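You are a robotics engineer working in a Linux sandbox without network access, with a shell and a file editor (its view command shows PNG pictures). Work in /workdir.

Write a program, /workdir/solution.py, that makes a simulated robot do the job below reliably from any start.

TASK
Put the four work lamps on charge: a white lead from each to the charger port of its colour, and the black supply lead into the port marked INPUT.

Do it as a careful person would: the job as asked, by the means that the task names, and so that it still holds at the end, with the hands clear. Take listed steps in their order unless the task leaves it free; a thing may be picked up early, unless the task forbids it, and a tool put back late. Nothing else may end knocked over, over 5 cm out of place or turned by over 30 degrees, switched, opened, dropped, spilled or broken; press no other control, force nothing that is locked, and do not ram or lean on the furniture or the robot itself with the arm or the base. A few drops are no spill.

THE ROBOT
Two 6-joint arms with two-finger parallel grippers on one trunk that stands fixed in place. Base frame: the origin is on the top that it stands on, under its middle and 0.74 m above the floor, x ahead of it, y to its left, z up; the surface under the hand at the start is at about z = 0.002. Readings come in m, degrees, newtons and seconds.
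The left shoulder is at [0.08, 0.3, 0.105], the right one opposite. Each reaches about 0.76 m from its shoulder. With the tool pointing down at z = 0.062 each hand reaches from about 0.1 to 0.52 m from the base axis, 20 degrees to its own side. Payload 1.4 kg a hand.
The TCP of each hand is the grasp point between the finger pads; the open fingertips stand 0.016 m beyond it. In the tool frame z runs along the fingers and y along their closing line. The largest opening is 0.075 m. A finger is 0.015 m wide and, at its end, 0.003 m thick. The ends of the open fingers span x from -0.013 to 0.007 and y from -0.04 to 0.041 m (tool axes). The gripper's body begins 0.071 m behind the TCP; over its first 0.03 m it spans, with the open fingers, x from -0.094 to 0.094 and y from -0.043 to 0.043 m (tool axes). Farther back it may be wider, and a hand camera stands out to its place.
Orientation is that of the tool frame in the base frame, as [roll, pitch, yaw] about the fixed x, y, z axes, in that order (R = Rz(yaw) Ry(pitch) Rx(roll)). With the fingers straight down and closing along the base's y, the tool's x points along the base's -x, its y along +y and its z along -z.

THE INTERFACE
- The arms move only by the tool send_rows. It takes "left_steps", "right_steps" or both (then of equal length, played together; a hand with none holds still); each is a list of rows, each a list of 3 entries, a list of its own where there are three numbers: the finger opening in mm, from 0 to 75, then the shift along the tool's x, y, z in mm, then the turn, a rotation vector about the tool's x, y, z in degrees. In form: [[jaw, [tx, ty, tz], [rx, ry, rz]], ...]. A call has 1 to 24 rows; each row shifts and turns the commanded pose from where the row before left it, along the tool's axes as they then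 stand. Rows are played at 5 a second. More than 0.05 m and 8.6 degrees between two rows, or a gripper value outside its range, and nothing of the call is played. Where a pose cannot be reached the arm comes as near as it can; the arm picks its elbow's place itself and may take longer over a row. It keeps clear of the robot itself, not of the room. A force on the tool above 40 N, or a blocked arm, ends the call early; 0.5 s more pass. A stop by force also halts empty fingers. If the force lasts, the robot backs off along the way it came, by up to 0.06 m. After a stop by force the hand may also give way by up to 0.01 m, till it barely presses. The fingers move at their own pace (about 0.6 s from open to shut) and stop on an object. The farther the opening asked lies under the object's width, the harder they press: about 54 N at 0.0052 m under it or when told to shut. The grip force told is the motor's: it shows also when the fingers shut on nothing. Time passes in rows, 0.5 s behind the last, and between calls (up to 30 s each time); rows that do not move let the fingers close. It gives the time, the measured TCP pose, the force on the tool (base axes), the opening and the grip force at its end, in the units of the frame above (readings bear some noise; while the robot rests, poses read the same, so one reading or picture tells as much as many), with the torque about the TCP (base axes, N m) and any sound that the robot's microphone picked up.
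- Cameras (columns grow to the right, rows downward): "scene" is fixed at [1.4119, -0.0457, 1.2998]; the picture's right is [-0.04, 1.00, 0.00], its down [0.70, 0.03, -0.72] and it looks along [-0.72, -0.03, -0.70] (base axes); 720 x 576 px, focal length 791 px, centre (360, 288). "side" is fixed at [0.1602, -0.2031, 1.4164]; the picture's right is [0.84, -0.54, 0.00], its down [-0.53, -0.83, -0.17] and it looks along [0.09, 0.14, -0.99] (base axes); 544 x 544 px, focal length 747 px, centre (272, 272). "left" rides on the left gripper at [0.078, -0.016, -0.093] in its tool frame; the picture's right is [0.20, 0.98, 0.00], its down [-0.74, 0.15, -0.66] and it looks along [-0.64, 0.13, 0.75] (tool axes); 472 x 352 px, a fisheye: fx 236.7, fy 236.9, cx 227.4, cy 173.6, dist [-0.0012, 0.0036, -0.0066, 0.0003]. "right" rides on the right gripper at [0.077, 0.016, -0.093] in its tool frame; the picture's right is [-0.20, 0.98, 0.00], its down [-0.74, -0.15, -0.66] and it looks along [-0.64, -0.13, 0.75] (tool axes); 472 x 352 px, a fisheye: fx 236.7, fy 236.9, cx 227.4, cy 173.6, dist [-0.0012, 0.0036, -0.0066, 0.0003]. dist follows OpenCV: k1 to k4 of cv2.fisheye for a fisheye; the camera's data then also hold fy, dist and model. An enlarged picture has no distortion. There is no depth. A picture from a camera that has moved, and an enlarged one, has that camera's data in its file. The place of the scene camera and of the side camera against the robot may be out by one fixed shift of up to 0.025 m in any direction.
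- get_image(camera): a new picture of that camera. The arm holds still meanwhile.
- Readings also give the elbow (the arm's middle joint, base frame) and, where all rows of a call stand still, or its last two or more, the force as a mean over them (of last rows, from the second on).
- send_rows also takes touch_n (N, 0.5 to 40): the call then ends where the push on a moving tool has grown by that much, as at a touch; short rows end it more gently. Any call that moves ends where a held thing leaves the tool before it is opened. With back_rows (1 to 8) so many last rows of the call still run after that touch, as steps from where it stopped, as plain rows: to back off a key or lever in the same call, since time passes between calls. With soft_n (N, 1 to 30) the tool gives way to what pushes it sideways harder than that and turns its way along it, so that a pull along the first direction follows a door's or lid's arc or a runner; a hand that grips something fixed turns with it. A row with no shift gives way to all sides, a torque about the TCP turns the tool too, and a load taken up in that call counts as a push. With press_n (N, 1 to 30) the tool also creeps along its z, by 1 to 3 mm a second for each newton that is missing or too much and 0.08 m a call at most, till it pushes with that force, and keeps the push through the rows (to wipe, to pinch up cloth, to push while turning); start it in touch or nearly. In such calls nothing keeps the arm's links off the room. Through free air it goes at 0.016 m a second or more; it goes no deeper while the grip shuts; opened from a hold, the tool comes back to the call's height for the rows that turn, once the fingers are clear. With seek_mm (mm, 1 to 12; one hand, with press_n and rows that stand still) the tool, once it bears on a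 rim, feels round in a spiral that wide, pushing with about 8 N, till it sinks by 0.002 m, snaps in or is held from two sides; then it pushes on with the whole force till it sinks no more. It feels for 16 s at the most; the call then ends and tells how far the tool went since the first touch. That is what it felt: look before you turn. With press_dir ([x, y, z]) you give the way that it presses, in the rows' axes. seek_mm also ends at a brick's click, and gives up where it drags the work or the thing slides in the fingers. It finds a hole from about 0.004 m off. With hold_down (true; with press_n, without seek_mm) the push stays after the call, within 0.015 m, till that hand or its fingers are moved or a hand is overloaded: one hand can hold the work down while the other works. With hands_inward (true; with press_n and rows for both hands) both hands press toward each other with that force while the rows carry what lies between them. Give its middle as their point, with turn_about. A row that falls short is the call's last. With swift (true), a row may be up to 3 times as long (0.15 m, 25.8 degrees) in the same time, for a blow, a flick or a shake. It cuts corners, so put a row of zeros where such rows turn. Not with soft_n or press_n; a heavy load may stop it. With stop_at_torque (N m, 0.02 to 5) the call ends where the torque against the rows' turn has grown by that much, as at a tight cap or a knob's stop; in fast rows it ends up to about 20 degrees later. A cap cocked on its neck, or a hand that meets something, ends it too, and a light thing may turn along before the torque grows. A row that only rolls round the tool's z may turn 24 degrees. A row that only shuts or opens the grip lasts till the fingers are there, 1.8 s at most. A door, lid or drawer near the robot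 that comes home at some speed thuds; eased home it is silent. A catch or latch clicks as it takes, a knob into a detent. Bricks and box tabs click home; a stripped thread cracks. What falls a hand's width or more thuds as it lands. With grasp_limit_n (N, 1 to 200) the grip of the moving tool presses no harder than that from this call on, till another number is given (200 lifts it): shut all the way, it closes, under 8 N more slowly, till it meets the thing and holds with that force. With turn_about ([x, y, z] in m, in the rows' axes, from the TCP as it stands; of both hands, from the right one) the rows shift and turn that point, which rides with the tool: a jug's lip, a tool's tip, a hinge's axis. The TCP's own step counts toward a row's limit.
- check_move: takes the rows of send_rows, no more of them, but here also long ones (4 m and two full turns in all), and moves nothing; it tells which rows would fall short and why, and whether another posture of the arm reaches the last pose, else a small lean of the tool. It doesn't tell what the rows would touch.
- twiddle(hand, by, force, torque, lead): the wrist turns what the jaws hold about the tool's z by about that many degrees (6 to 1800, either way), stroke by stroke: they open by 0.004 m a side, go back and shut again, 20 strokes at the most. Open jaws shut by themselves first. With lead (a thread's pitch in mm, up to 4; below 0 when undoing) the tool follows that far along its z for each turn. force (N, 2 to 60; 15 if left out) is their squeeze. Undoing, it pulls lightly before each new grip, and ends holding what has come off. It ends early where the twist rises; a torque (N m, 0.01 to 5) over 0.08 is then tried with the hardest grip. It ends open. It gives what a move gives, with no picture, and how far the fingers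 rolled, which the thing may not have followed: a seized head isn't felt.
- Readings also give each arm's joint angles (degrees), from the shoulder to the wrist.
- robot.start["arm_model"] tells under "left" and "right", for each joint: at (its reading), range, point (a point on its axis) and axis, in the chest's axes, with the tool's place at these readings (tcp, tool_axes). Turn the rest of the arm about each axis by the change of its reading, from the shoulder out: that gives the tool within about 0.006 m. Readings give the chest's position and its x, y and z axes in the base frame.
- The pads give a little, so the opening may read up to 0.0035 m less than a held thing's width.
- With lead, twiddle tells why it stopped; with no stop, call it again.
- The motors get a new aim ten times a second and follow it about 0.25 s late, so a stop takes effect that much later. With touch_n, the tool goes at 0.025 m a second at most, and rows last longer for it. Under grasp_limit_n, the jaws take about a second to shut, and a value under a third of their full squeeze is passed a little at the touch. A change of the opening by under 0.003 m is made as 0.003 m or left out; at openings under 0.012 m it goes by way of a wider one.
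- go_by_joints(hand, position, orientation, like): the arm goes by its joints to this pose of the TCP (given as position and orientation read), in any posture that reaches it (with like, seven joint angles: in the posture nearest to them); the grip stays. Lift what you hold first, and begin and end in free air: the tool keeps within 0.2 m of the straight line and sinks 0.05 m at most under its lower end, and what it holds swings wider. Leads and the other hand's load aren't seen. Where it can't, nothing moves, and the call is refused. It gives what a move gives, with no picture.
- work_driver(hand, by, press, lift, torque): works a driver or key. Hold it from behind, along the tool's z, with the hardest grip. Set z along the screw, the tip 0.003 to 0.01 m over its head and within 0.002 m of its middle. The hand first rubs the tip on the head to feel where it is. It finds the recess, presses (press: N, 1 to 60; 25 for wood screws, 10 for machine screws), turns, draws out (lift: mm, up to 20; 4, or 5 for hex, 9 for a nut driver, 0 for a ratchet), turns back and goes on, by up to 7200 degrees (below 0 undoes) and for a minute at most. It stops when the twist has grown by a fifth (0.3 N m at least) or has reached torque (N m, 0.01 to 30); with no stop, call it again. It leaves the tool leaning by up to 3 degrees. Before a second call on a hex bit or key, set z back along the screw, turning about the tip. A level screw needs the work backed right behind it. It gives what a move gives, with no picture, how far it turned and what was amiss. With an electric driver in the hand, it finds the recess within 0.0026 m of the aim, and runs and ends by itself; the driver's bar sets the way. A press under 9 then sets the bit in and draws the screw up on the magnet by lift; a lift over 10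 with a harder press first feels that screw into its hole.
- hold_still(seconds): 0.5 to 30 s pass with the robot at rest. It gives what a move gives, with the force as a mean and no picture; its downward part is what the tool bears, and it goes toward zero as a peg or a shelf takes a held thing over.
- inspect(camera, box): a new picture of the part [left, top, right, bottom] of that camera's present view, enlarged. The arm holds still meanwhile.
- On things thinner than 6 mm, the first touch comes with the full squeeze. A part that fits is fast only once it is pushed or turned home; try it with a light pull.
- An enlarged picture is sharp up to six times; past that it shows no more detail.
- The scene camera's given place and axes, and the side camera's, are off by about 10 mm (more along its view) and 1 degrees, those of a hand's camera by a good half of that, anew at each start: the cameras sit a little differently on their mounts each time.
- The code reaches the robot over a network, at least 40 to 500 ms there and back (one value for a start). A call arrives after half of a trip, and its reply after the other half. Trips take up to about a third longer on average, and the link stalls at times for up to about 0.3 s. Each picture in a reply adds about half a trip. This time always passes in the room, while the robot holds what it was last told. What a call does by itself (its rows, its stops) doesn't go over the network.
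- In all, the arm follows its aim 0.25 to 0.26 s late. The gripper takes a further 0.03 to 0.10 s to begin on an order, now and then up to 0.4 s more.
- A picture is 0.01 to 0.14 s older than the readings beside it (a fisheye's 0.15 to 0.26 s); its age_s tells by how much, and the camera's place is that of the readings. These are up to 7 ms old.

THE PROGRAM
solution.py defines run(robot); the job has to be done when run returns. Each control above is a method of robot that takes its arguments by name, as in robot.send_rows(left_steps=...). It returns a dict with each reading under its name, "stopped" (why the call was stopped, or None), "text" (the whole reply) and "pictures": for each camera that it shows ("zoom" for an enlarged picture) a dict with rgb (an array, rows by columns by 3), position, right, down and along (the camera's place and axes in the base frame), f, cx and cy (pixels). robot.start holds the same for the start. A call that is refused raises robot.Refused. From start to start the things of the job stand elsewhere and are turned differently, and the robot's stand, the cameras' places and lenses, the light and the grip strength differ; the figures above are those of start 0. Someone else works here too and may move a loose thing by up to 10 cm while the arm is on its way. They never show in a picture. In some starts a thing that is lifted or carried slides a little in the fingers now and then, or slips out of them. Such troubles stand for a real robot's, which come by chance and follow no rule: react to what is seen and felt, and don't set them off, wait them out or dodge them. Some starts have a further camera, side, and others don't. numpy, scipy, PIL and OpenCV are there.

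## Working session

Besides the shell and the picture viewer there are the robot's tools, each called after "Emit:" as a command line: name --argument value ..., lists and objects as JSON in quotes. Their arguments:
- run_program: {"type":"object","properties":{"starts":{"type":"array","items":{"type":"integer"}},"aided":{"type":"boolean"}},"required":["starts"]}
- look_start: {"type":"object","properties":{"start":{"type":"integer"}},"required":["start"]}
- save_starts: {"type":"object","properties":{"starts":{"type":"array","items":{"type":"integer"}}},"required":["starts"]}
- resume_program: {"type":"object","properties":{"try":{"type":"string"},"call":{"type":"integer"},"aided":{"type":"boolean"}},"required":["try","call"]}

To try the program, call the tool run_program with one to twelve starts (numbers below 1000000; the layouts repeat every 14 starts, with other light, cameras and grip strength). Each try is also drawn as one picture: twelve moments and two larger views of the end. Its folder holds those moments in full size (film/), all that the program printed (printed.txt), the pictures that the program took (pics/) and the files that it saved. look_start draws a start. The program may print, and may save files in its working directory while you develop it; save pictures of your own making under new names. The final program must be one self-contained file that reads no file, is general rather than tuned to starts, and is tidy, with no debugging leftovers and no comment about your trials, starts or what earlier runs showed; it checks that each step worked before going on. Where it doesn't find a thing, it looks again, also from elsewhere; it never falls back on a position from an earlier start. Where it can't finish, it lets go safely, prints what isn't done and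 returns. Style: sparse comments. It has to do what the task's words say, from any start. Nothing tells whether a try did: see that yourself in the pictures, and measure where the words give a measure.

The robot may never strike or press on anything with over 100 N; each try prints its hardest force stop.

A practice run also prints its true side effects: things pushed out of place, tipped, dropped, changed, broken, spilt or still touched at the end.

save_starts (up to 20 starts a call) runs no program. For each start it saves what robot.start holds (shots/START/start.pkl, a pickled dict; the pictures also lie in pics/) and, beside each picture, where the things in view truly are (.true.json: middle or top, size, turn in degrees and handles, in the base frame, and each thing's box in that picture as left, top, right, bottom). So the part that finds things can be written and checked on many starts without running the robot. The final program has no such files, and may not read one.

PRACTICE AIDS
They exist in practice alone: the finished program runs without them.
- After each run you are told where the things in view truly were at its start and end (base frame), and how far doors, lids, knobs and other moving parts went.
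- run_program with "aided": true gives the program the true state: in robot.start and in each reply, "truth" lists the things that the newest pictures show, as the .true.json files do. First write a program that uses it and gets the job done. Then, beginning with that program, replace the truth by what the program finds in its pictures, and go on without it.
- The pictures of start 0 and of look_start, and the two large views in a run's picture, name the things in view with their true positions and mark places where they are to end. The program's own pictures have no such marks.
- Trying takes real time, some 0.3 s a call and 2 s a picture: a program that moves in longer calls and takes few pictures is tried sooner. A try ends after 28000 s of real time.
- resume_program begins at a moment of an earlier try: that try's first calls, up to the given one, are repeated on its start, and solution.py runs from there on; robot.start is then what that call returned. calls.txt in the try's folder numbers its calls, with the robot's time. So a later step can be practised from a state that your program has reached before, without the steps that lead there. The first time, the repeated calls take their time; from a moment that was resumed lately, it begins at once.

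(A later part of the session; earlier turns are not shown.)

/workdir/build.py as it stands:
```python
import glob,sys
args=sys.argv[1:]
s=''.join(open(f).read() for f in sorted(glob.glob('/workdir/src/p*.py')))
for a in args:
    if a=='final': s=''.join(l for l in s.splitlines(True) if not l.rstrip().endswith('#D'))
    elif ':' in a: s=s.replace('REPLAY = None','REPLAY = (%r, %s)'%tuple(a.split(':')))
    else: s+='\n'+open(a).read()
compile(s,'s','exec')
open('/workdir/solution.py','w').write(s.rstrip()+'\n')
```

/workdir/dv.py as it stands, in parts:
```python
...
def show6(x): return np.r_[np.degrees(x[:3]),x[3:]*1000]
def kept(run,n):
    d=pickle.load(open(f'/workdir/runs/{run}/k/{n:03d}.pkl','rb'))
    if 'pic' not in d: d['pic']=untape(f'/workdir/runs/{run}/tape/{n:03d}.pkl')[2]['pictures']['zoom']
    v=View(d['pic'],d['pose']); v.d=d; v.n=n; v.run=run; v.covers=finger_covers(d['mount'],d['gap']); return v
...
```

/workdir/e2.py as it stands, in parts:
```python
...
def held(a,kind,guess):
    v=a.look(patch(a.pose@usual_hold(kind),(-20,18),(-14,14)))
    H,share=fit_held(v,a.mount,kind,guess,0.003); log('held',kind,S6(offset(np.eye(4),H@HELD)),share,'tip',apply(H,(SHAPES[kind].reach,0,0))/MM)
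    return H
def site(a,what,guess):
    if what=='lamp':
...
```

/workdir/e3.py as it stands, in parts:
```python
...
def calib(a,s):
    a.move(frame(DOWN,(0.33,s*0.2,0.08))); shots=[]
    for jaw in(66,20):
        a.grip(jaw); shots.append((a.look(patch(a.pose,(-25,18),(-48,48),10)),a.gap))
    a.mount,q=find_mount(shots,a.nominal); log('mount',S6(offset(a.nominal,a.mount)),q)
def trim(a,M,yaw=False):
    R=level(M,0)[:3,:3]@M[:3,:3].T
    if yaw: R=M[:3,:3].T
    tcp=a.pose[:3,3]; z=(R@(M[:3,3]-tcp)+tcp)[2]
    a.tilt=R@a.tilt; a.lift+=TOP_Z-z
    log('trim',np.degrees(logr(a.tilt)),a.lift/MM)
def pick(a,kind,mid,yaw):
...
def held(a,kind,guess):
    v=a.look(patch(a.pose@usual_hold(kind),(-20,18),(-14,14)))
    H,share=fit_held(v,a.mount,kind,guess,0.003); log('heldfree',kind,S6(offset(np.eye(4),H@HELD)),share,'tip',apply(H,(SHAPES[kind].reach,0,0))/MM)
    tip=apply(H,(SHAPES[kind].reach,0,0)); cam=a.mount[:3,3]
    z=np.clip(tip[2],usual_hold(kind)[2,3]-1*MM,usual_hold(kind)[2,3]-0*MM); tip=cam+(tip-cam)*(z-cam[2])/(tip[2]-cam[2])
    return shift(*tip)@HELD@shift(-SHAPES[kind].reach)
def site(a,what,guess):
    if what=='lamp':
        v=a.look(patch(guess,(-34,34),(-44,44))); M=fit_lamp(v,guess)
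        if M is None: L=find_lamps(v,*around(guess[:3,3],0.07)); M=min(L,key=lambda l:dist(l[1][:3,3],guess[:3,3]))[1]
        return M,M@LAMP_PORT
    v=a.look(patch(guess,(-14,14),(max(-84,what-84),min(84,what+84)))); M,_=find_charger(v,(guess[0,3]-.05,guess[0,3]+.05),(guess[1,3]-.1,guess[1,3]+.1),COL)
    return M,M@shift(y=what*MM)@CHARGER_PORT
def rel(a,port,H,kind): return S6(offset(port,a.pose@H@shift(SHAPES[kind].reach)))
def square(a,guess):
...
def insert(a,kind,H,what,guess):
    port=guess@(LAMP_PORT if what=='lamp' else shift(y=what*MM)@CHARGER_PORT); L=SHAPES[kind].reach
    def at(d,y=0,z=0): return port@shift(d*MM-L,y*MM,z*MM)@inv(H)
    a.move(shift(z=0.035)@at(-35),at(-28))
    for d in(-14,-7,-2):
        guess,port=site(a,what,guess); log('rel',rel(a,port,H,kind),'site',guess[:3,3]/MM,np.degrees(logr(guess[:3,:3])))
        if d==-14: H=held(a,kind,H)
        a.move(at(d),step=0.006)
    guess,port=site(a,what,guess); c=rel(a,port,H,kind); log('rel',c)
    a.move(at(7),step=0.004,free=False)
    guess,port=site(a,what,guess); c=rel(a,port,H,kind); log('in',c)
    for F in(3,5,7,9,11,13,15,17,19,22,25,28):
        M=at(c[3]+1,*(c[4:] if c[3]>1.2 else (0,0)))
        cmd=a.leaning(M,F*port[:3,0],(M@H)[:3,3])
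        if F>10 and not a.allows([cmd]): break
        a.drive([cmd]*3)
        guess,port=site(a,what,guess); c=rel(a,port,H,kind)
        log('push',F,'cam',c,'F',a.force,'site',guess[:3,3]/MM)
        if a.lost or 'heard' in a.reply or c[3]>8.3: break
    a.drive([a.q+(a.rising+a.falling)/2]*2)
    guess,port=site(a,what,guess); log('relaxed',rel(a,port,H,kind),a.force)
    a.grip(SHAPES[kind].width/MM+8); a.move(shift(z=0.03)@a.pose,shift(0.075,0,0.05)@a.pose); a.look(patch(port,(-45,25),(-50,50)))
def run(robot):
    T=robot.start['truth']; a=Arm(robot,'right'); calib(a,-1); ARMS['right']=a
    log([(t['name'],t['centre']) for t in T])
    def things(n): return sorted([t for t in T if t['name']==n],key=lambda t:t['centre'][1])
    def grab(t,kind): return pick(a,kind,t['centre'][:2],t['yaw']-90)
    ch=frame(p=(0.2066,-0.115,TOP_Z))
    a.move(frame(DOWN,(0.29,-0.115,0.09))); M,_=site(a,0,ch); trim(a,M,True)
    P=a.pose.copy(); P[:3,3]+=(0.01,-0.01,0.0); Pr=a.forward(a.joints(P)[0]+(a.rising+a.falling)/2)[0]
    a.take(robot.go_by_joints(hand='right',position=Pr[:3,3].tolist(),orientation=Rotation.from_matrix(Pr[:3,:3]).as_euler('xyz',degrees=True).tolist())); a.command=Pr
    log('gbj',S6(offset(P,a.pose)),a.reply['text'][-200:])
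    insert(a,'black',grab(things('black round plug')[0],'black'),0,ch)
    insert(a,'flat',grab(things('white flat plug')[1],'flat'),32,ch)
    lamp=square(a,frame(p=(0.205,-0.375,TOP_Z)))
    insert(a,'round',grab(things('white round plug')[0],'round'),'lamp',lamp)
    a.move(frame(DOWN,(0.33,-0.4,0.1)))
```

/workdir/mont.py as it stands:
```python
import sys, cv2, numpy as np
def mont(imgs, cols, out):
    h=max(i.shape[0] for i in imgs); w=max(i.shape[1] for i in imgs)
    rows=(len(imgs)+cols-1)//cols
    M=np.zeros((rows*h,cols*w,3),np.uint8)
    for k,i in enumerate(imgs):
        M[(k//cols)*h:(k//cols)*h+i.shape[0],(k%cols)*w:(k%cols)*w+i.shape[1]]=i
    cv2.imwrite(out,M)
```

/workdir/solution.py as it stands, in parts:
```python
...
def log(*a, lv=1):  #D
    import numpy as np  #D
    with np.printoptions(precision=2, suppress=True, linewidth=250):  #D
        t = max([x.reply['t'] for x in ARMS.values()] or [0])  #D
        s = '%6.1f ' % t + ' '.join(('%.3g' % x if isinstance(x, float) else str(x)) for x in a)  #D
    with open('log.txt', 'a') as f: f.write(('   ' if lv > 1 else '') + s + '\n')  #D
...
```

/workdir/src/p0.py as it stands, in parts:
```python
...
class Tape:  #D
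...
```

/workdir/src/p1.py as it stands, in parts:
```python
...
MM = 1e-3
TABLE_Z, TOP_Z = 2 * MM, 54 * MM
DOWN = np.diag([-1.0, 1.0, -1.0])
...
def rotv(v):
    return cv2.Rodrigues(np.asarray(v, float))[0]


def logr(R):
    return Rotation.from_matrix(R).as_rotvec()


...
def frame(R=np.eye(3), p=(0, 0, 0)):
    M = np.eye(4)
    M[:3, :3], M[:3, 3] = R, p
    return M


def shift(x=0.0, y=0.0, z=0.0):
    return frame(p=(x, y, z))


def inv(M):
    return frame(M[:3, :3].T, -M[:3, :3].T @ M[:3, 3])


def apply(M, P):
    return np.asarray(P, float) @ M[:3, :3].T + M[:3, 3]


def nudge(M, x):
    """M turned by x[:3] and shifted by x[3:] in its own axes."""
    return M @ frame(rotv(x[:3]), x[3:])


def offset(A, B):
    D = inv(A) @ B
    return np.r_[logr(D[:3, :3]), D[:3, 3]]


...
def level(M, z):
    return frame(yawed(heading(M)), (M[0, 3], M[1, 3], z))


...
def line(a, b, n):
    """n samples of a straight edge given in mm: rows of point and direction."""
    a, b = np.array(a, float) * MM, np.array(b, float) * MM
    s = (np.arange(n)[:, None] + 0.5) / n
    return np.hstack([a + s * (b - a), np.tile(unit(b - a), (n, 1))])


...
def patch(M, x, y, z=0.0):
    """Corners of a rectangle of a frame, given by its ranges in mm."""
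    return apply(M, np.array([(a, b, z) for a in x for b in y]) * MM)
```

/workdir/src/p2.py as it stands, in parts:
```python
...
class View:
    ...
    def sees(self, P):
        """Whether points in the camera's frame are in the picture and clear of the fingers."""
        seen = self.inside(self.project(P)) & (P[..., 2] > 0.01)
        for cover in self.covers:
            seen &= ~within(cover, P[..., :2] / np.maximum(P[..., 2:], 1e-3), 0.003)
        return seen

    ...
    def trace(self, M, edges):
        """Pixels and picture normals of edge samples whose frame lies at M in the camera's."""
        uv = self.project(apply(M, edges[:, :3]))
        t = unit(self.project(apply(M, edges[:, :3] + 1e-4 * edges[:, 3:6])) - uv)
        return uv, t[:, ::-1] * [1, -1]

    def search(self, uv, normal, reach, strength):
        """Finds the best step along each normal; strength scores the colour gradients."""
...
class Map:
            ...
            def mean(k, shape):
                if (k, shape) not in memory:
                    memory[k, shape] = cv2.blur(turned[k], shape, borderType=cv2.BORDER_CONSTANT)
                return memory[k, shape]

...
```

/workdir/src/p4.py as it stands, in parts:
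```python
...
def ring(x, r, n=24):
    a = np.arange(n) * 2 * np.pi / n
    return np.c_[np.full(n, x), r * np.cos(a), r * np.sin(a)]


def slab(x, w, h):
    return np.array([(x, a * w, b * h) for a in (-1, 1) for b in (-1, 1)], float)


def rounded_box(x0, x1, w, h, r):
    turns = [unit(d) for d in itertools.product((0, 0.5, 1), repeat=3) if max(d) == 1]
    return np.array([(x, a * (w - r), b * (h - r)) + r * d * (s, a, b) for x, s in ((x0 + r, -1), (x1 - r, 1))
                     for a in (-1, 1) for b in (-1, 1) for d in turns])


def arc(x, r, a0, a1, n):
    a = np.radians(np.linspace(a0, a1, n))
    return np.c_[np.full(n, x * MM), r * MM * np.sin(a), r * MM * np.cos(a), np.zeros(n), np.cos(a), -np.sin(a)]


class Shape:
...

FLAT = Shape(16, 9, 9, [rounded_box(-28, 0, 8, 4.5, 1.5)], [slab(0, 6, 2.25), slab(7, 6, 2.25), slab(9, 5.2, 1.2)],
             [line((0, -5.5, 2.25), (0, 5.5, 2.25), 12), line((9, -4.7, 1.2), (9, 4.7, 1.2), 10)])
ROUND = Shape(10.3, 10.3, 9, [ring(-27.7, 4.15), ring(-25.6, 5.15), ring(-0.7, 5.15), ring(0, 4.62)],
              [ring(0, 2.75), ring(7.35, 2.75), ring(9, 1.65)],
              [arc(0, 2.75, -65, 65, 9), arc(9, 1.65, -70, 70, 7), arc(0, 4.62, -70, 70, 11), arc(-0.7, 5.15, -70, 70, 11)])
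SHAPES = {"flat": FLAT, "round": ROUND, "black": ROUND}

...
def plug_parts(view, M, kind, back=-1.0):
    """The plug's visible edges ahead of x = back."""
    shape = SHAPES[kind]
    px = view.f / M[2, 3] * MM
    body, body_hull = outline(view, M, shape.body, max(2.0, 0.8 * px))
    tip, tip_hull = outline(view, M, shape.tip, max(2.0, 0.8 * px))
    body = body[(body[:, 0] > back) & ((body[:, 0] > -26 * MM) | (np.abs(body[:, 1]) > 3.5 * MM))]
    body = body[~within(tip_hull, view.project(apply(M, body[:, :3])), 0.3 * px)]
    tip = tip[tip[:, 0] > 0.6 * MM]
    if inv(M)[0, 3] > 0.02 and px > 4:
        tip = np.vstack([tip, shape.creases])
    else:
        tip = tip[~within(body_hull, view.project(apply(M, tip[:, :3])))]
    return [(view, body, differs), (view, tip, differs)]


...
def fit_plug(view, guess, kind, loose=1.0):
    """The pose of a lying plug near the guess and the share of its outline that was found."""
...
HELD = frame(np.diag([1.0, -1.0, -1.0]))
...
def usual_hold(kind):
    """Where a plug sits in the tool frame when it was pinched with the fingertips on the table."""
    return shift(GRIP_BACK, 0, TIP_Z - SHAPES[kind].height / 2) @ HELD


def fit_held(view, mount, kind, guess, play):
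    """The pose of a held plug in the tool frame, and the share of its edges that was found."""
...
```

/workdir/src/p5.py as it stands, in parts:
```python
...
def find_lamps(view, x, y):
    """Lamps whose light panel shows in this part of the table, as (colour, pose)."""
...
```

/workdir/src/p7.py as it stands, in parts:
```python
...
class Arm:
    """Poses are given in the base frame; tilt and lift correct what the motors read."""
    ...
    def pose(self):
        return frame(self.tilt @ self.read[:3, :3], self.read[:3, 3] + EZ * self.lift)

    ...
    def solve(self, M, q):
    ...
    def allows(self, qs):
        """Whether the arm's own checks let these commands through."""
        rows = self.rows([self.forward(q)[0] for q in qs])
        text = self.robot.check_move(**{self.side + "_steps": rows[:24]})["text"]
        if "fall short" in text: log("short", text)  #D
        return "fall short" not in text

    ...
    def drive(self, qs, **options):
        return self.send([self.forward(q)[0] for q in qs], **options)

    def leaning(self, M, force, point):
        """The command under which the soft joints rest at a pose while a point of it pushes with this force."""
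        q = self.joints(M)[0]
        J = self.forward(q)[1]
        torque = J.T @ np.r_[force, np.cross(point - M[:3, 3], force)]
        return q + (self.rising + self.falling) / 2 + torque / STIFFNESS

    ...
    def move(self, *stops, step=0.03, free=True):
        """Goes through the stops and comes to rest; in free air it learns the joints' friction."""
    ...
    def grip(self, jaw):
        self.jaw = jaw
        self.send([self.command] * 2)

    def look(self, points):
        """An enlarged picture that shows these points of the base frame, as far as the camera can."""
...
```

View /workdir/v/a.png

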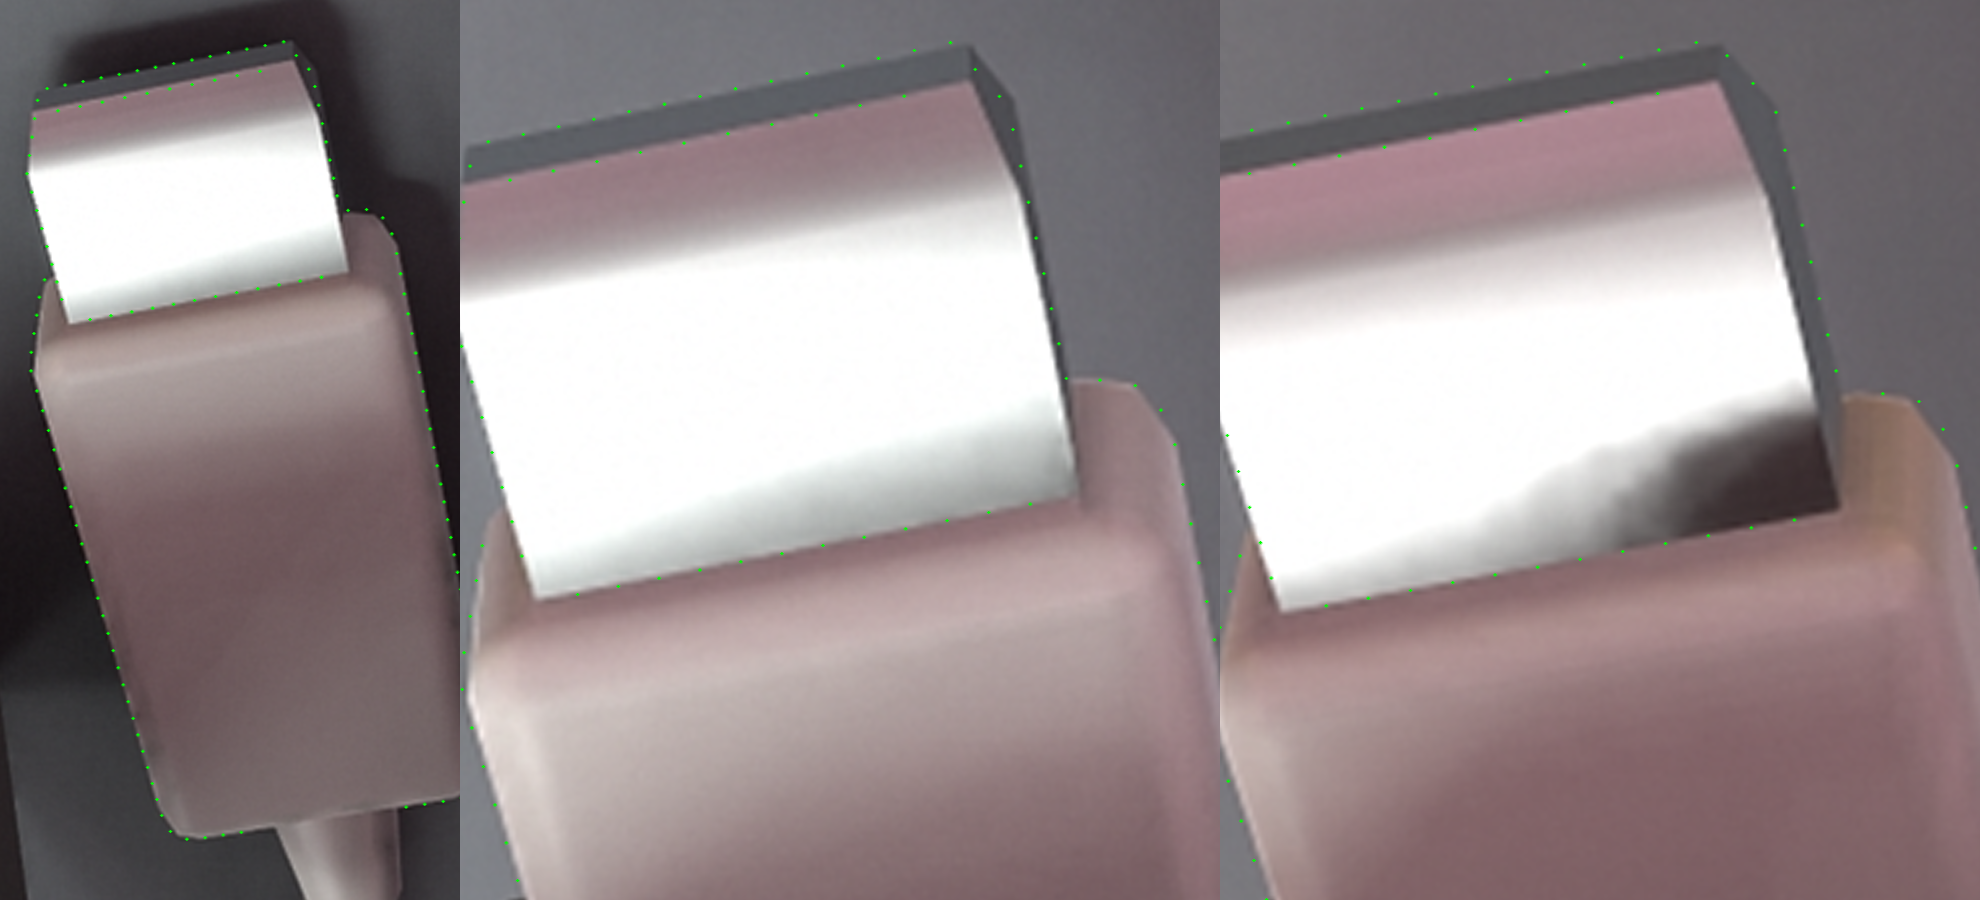

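```bash
cd /workdir && python - <<'E'
s=open('src/p4.py').read()
old=s[s.index('FLAT = Shape('):s.index('ROUND = Shape(')]
new='''FLAT = Shape(16, 9, 9, [rounded_box(-28, 0, 8, 4.5, 1.5)], [slab(0, 6, 2.25), slab(7.4, 6, 2.25), slab(9, 5.4, 1.2)],
             [line((0, -5.5, 2.25), (0, 5.5, 2.25), 12), *(line((9, -5, z), (9, 5, z), 12) for z in (-1.2, 1.2)),
              *(line((0.5, y, 2.25), (7, y, 2.25), 8) for y in (-6, 6))])
'''
s=s.replace(old,new)
s=s.replace('''        tip = np.vstack([tip, shape.creases])
''','''        tip = shape.creases if kind == "flat" else np.vstack([tip, shape.creases])
''')
open('src/p4.py','w').write(s)
E
cat > t22.py <<'E'
from dv import *
import dv
from scipy.spatial import cKDTree
kind=sys.argv[1]
if kind=='round':
    def mk(p):
        L,cone,rt,R,cx,cr,bl,tx,tr=p; rp=2.75
        return Shape(10,10,L,[ring(-bl,tr,48),ring(-bl+tx,R,48),ring(-cx,R,48),ring(0,cr,48)],[ring(0,rp,48),ring(L-cone,rp,48),ring(L,rt,48)],
          [arc(0,rp,-65,65,13),arc(L,rt,-70,70,11),arc(0,cr,-70,70,17),arc(-cx,R,-70,70,17)])
    p=np.array([9,1.65,1.65,5.15,.7,4.62,27.7,2.1,4.15]); sets=[(2,5,6),(2,47,48),(1,5,6),(1,45,46),(3,45,46),(3,5,6)]
else:
    def mk(p):
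        L,cone,tw,th,h,W,H,r,bl=p; w=6
        return Shape(16,9,L,[rounded_box(-bl,0,W,H,r)],[slab(0,w,h),slab(L-cone,w,h),slab(L,tw,th)],
          [line((0,-5.5,h),(0,5.5,h),16),*(line((L,-5,z),(L,5,z),16) for z in(-th,th)),*(line((.5,y,h),(7,y,h),12) for y in(-w,w)),*(line((L-cone,s*w,h),(L,s*tw,th),4) for s in(-1,1))])
    p=np.array([9,1.6,5.4,1.2,2.25,8,4.5,1.5,28]); sets=[(2,23,24),(1,22,23),(3,24,25)]
S=[]
for s,a,b in sets:
  for n in(a,b):
    v=kept(f'015_start{s}',n); mount=v.d['mount']; tool=v.pose@inv(mount)
    dv.SHAPES[kind]=mk(p); H=usual_hold(kind); held=n==b
    if held: H,_=fit_held(v,mount,kind,H,0.003); M=inv(mount)@H
    else: M=inv(v.pose)@fit_plug(v,tool@H,kind,3)[0]
    S.append([v,M,mount,held]); print(s,n,show6(offset(np.eye(4),mount@M@HELD)))
for it,reach in enumerate([4,4,3,3,3,2,2,2]):
    dv.SHAPES[kind]=mk(p); F=[]
    def parts(v,M,held): return plug_parts(v,M,kind,-4*MM if held else -1)
    for v,M,mount,held in S:
        fs=[]
        for _,e,st in parts(v,M,held):
            e=e[v.sees(apply(M,e[:,:3]))]; uv,nn=v.trace(M,e); f,w=v.search(uv,nn,reach,st); fs.append((f[w>2.5],nn[w>2.5]))
        F.append(fs)
    def res(x):
        dv.SHAPES[kind]=mk(x[:9]); r=[(x[:9]-p)*.3]; last=None
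        for i,(v,M,mount,held) in enumerate(S):
            M=nudge(M,x[9+6*i:15+6*i]*[.01,.01,.01,MM,MM,MM])
            for (f,nn),(_,e,_) in zip(F[i],parts(v,M,held)):
                uv,n2=v.trace(M,e); k=cKDTree(np.c_[uv,5*n2]).query(np.c_[f,5*nn])[1]
                d=((f-uv[k])*n2[k]).sum(1); r.append(d/np.sqrt(1+(d/.7)**2)**.75)
            o=offset(np.eye(4),mount@M@HELD)
            r.append([o[0]/.01 if kind=='round' else 0]); 
            if held: r.append([(o[1]-last[1])/.003,o[2]/.004])
            last=o
        return np.concatenate(r)
    x=np.r_[p,np.zeros(6*len(S))]
    for k in range(2):
        r=res(x); J=np.array([(res(x+d)-res(x-d))/.1 for d in np.eye(len(x))*.05]).T; x=x-np.linalg.solve(J.T@J+.3*np.eye(len(x)),J.T@r)
    p=x[:9]
    for i,s in enumerate(S): s[1]=nudge(s[1],x[9+6*i:15+6*i]*[.01,.01,.01,MM,MM,MM])
    print(p,(res(x)**2).mean(),len(r))
for v,M,mount,held in S: print(show6(offset(np.eye(4),mount@M@HELD)))
E
(python t22.py flat > /tmp/f.txt &  python t22.py round > /tmp/r.txt; wait); cat /tmp/f.txt /tmp/r.txt
```

```text
2 23 [-0.11  0.05  0.33 17.13 -0.24 11.41]
2 24 [ 0.17 -3.59 -0.22 17.13  0.03 11.39]
1 22 [ 0.78 -1.01  0.49 15.31  0.21 12.25]
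1 23 [ 0.21 -4.71 -0.51 15.98 -0.18 12.31]
3 24 [ 0.45  0.66  0.29 14.65  0.91 11.81]
3 25 [-0.03 -2.43 -0.4  14.94 -0.02 11.51]
[ 8.91  2.03  5.41  1.18  2.39  7.96  4.77  2.05 27.54] 1.9997738015668107 761
[ 9.06  2.22  5.38  1.32  2.36  7.99  4.7   2.11 27.78] 0.1781621963974475 749
[ 9.12  2.28  5.38  1.38  2.35  7.99  4.71  2.13 27.84] 0.07940379520425547 684
[ 8.95  2.06  5.39  0.93  2.27  7.99  4.7   2.1  27.84] 0.06058282725899112 654
[ 8.94  2.05  5.39  0.91  2.27  7.99  4.71  2.11 27.86] 0.014622372518458503 748
[ 8.94  2.05  5.39  0.91  2.26  7.99  4.71  2.11 27.88] 0.013783237126106582 748
[ 8.94  2.05  5.39  0.91  2.26  7.99  4.71  2.11 27.88] 0.0137856855704104 748
[ 8.94  2.05  5.39  0.91  2.26  7.99  4.71  2.11 27.88] 0.013239093978183451 748
[ 0.13 -0.09  0.32 17.51 -0.18 10.69]
[ 0.21 -0.07 -0.01 17.81  0.1  10.37]
[ 1.04 -1.01  0.51 15.75  0.33 11.44]
[ 0.23 -1.   -0.16 16.65 -0.05 11.31]
[ 0.76  0.63  0.28 15.1   1.02 11.04]
[-0.09  0.63 -0.06 15.44  0.08 10.85]
2 5 [ 0.05 -0.85 -0.17 14.32  1.32 10.94]
2 6 [ 0.05 -0.8  -0.04 15.34  0.09 10.51]
2 47 [ 0.08 -1.53  0.13 16.91 -1.72 10.71]
2 48 [ 0.01 -1.43  0.1  17.44  0.11 10.66]
1 5 [ 0.14 -0.92 -0.29 17.06  0.18 11.02]
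1 6 [ 0.01 -0.66 -0.02 17.25 -0.04 11.02]
1 45 [-0.02 -0.83  0.05 16.87 -0.41 11.19]
1 46 [ 0.   -0.84  0.1  17.11  0.01 11.45]
3 45 [ 0.    2.35  0.16 15.3  -0.8  10.48]
3 46 [ 0.02  2.28  0.1  15.69  0.15 10.4 ]
3 5 [ 0.08 -0.58  0.03 17.43  0.15 11.14]
3 6 [ 0.02 -0.87  0.13 17.64  0.15 10.99]
[ 9.05  1.64  1.62  5.16  0.65  4.57 27.83  2.    4.2 ] 0.1268254287893802 1382
[ 9.07  1.65  1.62  5.17  0.65  4.57 27.83  1.96  4.21] 0.09816833412745285 1381
[ 9.08  1.64  1.62  5.18  0.64  4.58 27.87  1.95  4.23] 0.08959594285964809 1370
[ 9.09  1.64  1.63  5.18  0.64  4.58 27.82  1.88  4.27] 0.08750383623646686 1369
[ 9.1   1.64  1.63  5.19  0.64  4.58 27.81  1.86  4.3 ] 0.08736550795299966 1370
[ 9.11  1.63  1.63  5.19  0.64  4.58 27.83  1.86  4.31] 0.08025194742172323 1362
[ 9.11  1.63  1.63  5.19  0.64  4.59 27.87  1.87  4.32] 0.07983848651356072 1361
[ 9.12  1.63  1.63  5.19  0.64  4.59 27.86  1.86  4.33] 0.0785794284296964 1364
[-0.07 -0.28 -0.09 13.72  1.2  12.02]
[ 0.03 -0.3   0.02 14.88 -0.01 11.34]
[ 0.02 -0.9   0.2  16.61 -1.8  11.3 ]
[ 0.   -0.88  0.04 17.01  0.02 11.49]
[ 0.03 -0.29 -0.2  16.58  0.01 11.96]
[ 0.01 -0.3   0.03 16.81 -0.2  11.86]
[-0.02 -0.22  0.14 16.58 -0.52 11.75]
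[ 0.   -0.21  0.07 16.74 -0.12 12.21]
[ 0.    2.88  0.26 15.03 -0.9  10.96]
[ 0.03  2.89  0.09 15.3   0.02 11.12]
[ 0.03 -0.36  0.04 16.94 -0.02 12.02]
[ 0.01 -0.37  0.07 17.23  0.02 11.74]
```

```bash
cd /workdir && python - <<'E'
s=open('src/p4.py').read()
old=s[s.index('FLAT = Shape('):s.index('SHAPES = {')]
new='''FLAT = Shape(16, 9.4, 9, [rounded_box(-28, 0, 8, 4.7, 2.1)], [slab(0, 6, 2.25), slab(6.95, 6, 2.25), slab(9, 5.4, 0.9)],
             [line((0, -5.5, 2.25), (0, 5.5, 2.25), 12), *(line((9, -5, z), (9, 5, z), 12) for z in (-0.9, 0.9)),
              *(line((0.5, y, 2.25), (6.7, y, 2.25), 8) for y in (-6, 6)),
              *(line((7, 6 * side, 2.25), (9, 5.4 * side, 0.9), 3) for side in (-1, 1))])
ROUND = Shape(10.3, 10.3, 9.05, [ring(-27.7, 4.3), ring(-25.85, 5.16), ring(-0.64, 5.16), ring(0, 4.56)],
              [ring(0, 2.73), ring(7.42, 2.73), ring(9.05, 1.62)],
              [arc(0, 2.73, -65, 65, 9), arc(9.05, 1.62, -70, 70, 7), arc(0, 4.56, -70, 70, 11),
               arc(-0.64, 5.16, -70, 70, 11)])
'''
s=s.replace(old,new)
open('src/p4.py','w').write(s)
s=open('e3.py').read()
old=s[s.index("    tip=apply(H,(SHAPES[kind].reach,0,0)); cam"):s.index("def site(")]
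s=s.replace(old,"    return H\n")
old=s[s.index("    for F in(3,5"):s.index("    a.grip(SHAPES[kind].width/MM+8)")]
new='''    plan=[(F,'') for F in(4,7,10,12,14)]+[(14,w) for w in('','z+','z-','y+','y-','p+','p-','w+','w-','r+','r-','')]+[(F,'') for F in(16,18,20)]
    for F,w in plan:
        M=at(c[3]+1,*(c[4:] if c[3]>1.2 else (0,0))); f=F*port[:3,0]; sg=1 if '+' in w else -1
        if 'z' in w: f=f+sg*7*port[:3,2]
        if 'y' in w: f=f+sg*2*port[:3,1]
        for k,ch in enumerate('rpw'):
            if ch in w: P=M@H@shift(L-0.002); M=P@frame(rotv(np.eye(3)[k]*sg*0.045))@inv(P)@M
        cmd=a.leaning(M,f,(M@H)[:3,3])
        if F>10 and not a.allows([cmd]): continue
        a.drive([cmd]*3)
        guess,port=site(a,what,guess); c=rel(a,port,H,kind)
        log('push',F,w,'cam',c,'F',a.force,'site',guess[:3,3]/MM,np.degrees(logr(guess[:3,:3])))
        if a.lost or 'heard' in a.reply or c[3]>8.3: break
    if a.lost: a.command=a.read.copy(); a.lost=False
    a.drive([a.q+(a.rising+a.falling)/2]*2)
    guess,port=site(a,what,guess); log('relaxed',rel(a,port,H,kind),a.force)
'''
s=s.replace(old,new)
old=s[s.index("def run(robot)"):]
new='''def run(robot):
    robot=Tape(robot)
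    T=robot.start['truth']; a=Arm(robot,'right'); calib(a,-1)
    def things(n): return sorted([t for t in T if t['name']==n],key=lambda t:t['centre'][1])
    def grab(t,kind): return pick(a,kind,t['centre'][:2],t['yaw']-90)
    a.move(frame(DOWN,(0.29,-0.3,0.11))); L=dict(find_lamps(a.look(patch(np.eye(4),(160,250),(-430,-200),54)),(0.13,0.28),(-0.45,-0.2)))
    L={k:level(v,TOP_Z) for k,v in L.items()}
    M,_=site(a,'lamp',L['yellow']); trim(a,M)
    for i,c in enumerate(('red','yellow')):
        lamp=square(a,L[c])
        insert(a,'round',grab(things('white round plug')[i],'round'),'lamp',lamp)
    a.move(frame(DOWN,(0.33,-0.4,0.1)))
'''
s=s.replace(old,new)
open('e3.py','w').write(s)
E
python build.py e3.py
```

```text
(no output)
```

Emit:
run_program --starts '[1,3,6]' --aided true

```text
start 1: the program ran to its end; ended at 114 s after 97 calls; force stops 0; side effects: none; picture: runs/016_start1/film.png
truly, at the start (base frame, m): white lead middle [0.456, -0.355, 0.004]; white flat plug middle [0.348, -0.374, 0.007], turned 115.0 degrees; white round plug middle [0.37, -0.423, 0.007], turned 115.0 degrees; white lead middle [0.411, -0.257, 0.004]; white flat plug middle [0.303, -0.268, 0.007], turned 110.0 degrees; white round plug middle [0.321, -0.319, 0.007], turned 110.0 degrees; white lead middle [0.502, 0.06, 0.001]; white flat plug middle [0.395, 0.037, 0.007], turned 88.0 degrees; white round plug middle [0.397, 0.091, 0.007], turned 88.0 degrees; white lead middle [0.395, 0.246, 0.004]; white flat plug middle [0.3, 0.193, 0.007], turned 105.0 degrees; white round plug middle [0.286, 0.245, 0.007], turned 105.0 degrees; black supply lead middle [0.353, -0.036, 0.004]; black round plug middle [0.321, -0.144, 0.007], turned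 91.0 degrees; lantern deck middle [0.382, 0.468, 0.028], turned 82.0 degrees; yellow work lamp middle [0.208, -0.271, 0.028], turned 95.0 degrees
truly, at the end (base frame, m): white lead middle [0.384, -0.383, 0.008]; white flat plug middle [0.347, -0.373, 0.007], turned 120.0 degrees; white round plug middle [0.233, -0.389, 0.027], turned 90.0 degrees; white lead middle [0.367, -0.261, 0.008]; white flat plug middle [0.302, -0.268, 0.007], turned 113.0 degrees; white round plug middle [0.233, -0.271, 0.027], turned 90.0 degrees; white lead middle [0.502, 0.06, 0.001]; white flat plug middle [0.395, 0.037, 0.007], turned 88.0 degrees; white round plug middle [0.397, 0.091, 0.007], turned 88.0 degrees; white lead middle [0.395, 0.246, 0.004]; white flat plug middle [0.3, 0.193, 0.007], turned 105.0 degrees; white round plug middle [0.286, 0.245, 0.007], turned 105.0 degrees; black supply lead middle [0.353, -0.036, 0.004]; black round plug middle [0.321, -0.144, 0.007], turned 91.0 degrees; red work lamp middle [0.185, -0.39, 0.028], turned 90.0 degrees; lantern deck middle [0.382, 0.468, 0.028], turned 82.0 degrees

start 3: the program ran to its end; ended at 107 s after 120 calls; force stops 0; side effects: none; picture: runs/016_start3/film.png
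truly, at the start (base frame, m): white lead middle [0.425, -0.378, 0.004]; white flat plug middle [0.316, -0.371, 0.007], turned 101.0 degrees; white round plug middle [0.326, -0.424, 0.007], turned 101.0 degrees; white lead middle [0.408, -0.273, 0.004]; white flat plug middle [0.3, -0.26, 0.007], turned 97.0 degrees; white round plug middle [0.306, -0.313, 0.007], turned 97.0 degrees; white lead middle [0.43, 0.058, 0.004]; white flat plug middle [0.321, 0.054, 0.007], turned 78.0 degrees; white round plug middle [0.332, 0.107, 0.007], turned 78.0 degrees; white lead middle [0.41, 0.198, 0.004]; white flat plug middle [0.3, 0.196, 0.007], turned 77.0 degrees; white round plug middle [0.313, 0.248, 0.007], turned 77.0 degrees; black supply lead middle [0.358, -0.017, 0.004]; black round plug middle [0.326, -0.086, 0.007], turned 91.0 degrees; lantern deck middle [0.382, 0.468, 0.028], turned 82.0 degrees; led board middle [0.211, 0.382, 0.043], turned 90.0 degrees
truly, at the end (base frame, m): white lead middle [0.375, -0.371, 0.008]; white flat plug middle [0.315, -0.369, 0.007], turned 110.0 degrees; white round plug middle [0.237, -0.375, 0.027], turned 91.0 degrees; white lead middle [0.369, -0.266, 0.009]; white flat plug middle [0.299, -0.259, 0.007], turned 100.0 degrees; white round plug middle [0.237, -0.269, 0.028], turned 91.0 degrees; white lead middle [0.43, 0.058, 0.004]; white flat plug middle [0.321, 0.054, 0.007], turned 78.0 degrees; white round plug middle [0.332, 0.107, 0.007], turned 78.0 degrees; white lead middle [0.41, 0.198, 0.004]; white flat plug middle [0.3, 0.196, 0.007], turned 77.0 degrees; white round plug middle [0.313, 0.248, 0.007], turned 77.0 degrees; black supply lead middle [0.358, -0.017, 0.004]; black round plug middle [0.326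, -0.086, 0.007], turned 91.0 degrees; red work lamp middle [0.185, -0.375, 0.028], turned 90.0 degrees; lantern deck middle [0.382, 0.468, 0.028], turned 82.0 degrees

start 6: the program ran to its end; ended at 144 s after 137 calls; force stops 0; side effects: none; picture: runs/016_start6/film.png
truly, at the start (base frame, m): white lead middle [0.465, -0.351, 0.004]; white flat plug middle [0.356, -0.327, 0.007], turned 97.0 degrees; white round plug middle [0.362, -0.381, 0.007], turned 95.0 degrees; white lead middle [0.449, -0.243, 0.004]; white flat plug middle [0.362, -0.182, 0.007], turned 69.0 degrees; white round plug middle [0.338, -0.23, 0.007], turned 74.0 degrees; white lead middle [0.395, 0.051, 0.004]; white flat plug middle [0.289, 0.076, 0.007], turned 62.0 degrees; white round plug middle [0.313, 0.124, 0.007], turned 62.0 degrees; white lead middle [0.48, 0.187, 0.003]; white flat plug middle [0.372, 0.201, 0.007], turned 68.0 degrees; white round plug middle [0.392, 0.251, 0.007], turned 68.0 degrees; black supply lead middle [0.352, -0.035, 0.004]; black round plug middle [0.314, -0.138, 0.007], turned 98.0 degrees; lantern deck middle [0.382, 0.468, 0.028], turned 82.0 degrees; yellow work lamp middle [0.216, -0.259, 0.028], turned 92.0 degrees
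truly, at the end (base frame, m): white lead middle [0.389, -0.378, 0.009]; white flat plug middle [0.356, -0.327, 0.007], turned 97.0 degrees; white round plug middle [0.236, -0.378, 0.028], turned 91.0 degrees; white lead middle [0.385, -0.266, 0.009]; white flat plug middle [0.362, -0.182, 0.007], turned 69.0 degrees; white round plug middle [0.233, -0.262, 0.028], turned 90.0 degrees; white lead middle [0.395, 0.051, 0.004]; white flat plug middle [0.289, 0.076, 0.007], turned 62.0 degrees; white round plug middle [0.313, 0.124, 0.007], turned 62.0 degrees; white lead middle [0.48, 0.187, 0.003]; white flat plug middle [0.372, 0.201, 0.007], turned 68.0 degrees; white round plug middle [0.392, 0.251, 0.007], turned 68.0 degrees; black supply lead middle [0.352, -0.035, 0.004]; black round plug middle [0.314, -0.138, 0.007], turned 98.0 degrees; red work lamp middle [0.185, -0.378, 0.028], turned 90.0 degrees; lantern deck middle [0.382, 0.468, 0.028], turned 82.0 degrees
```

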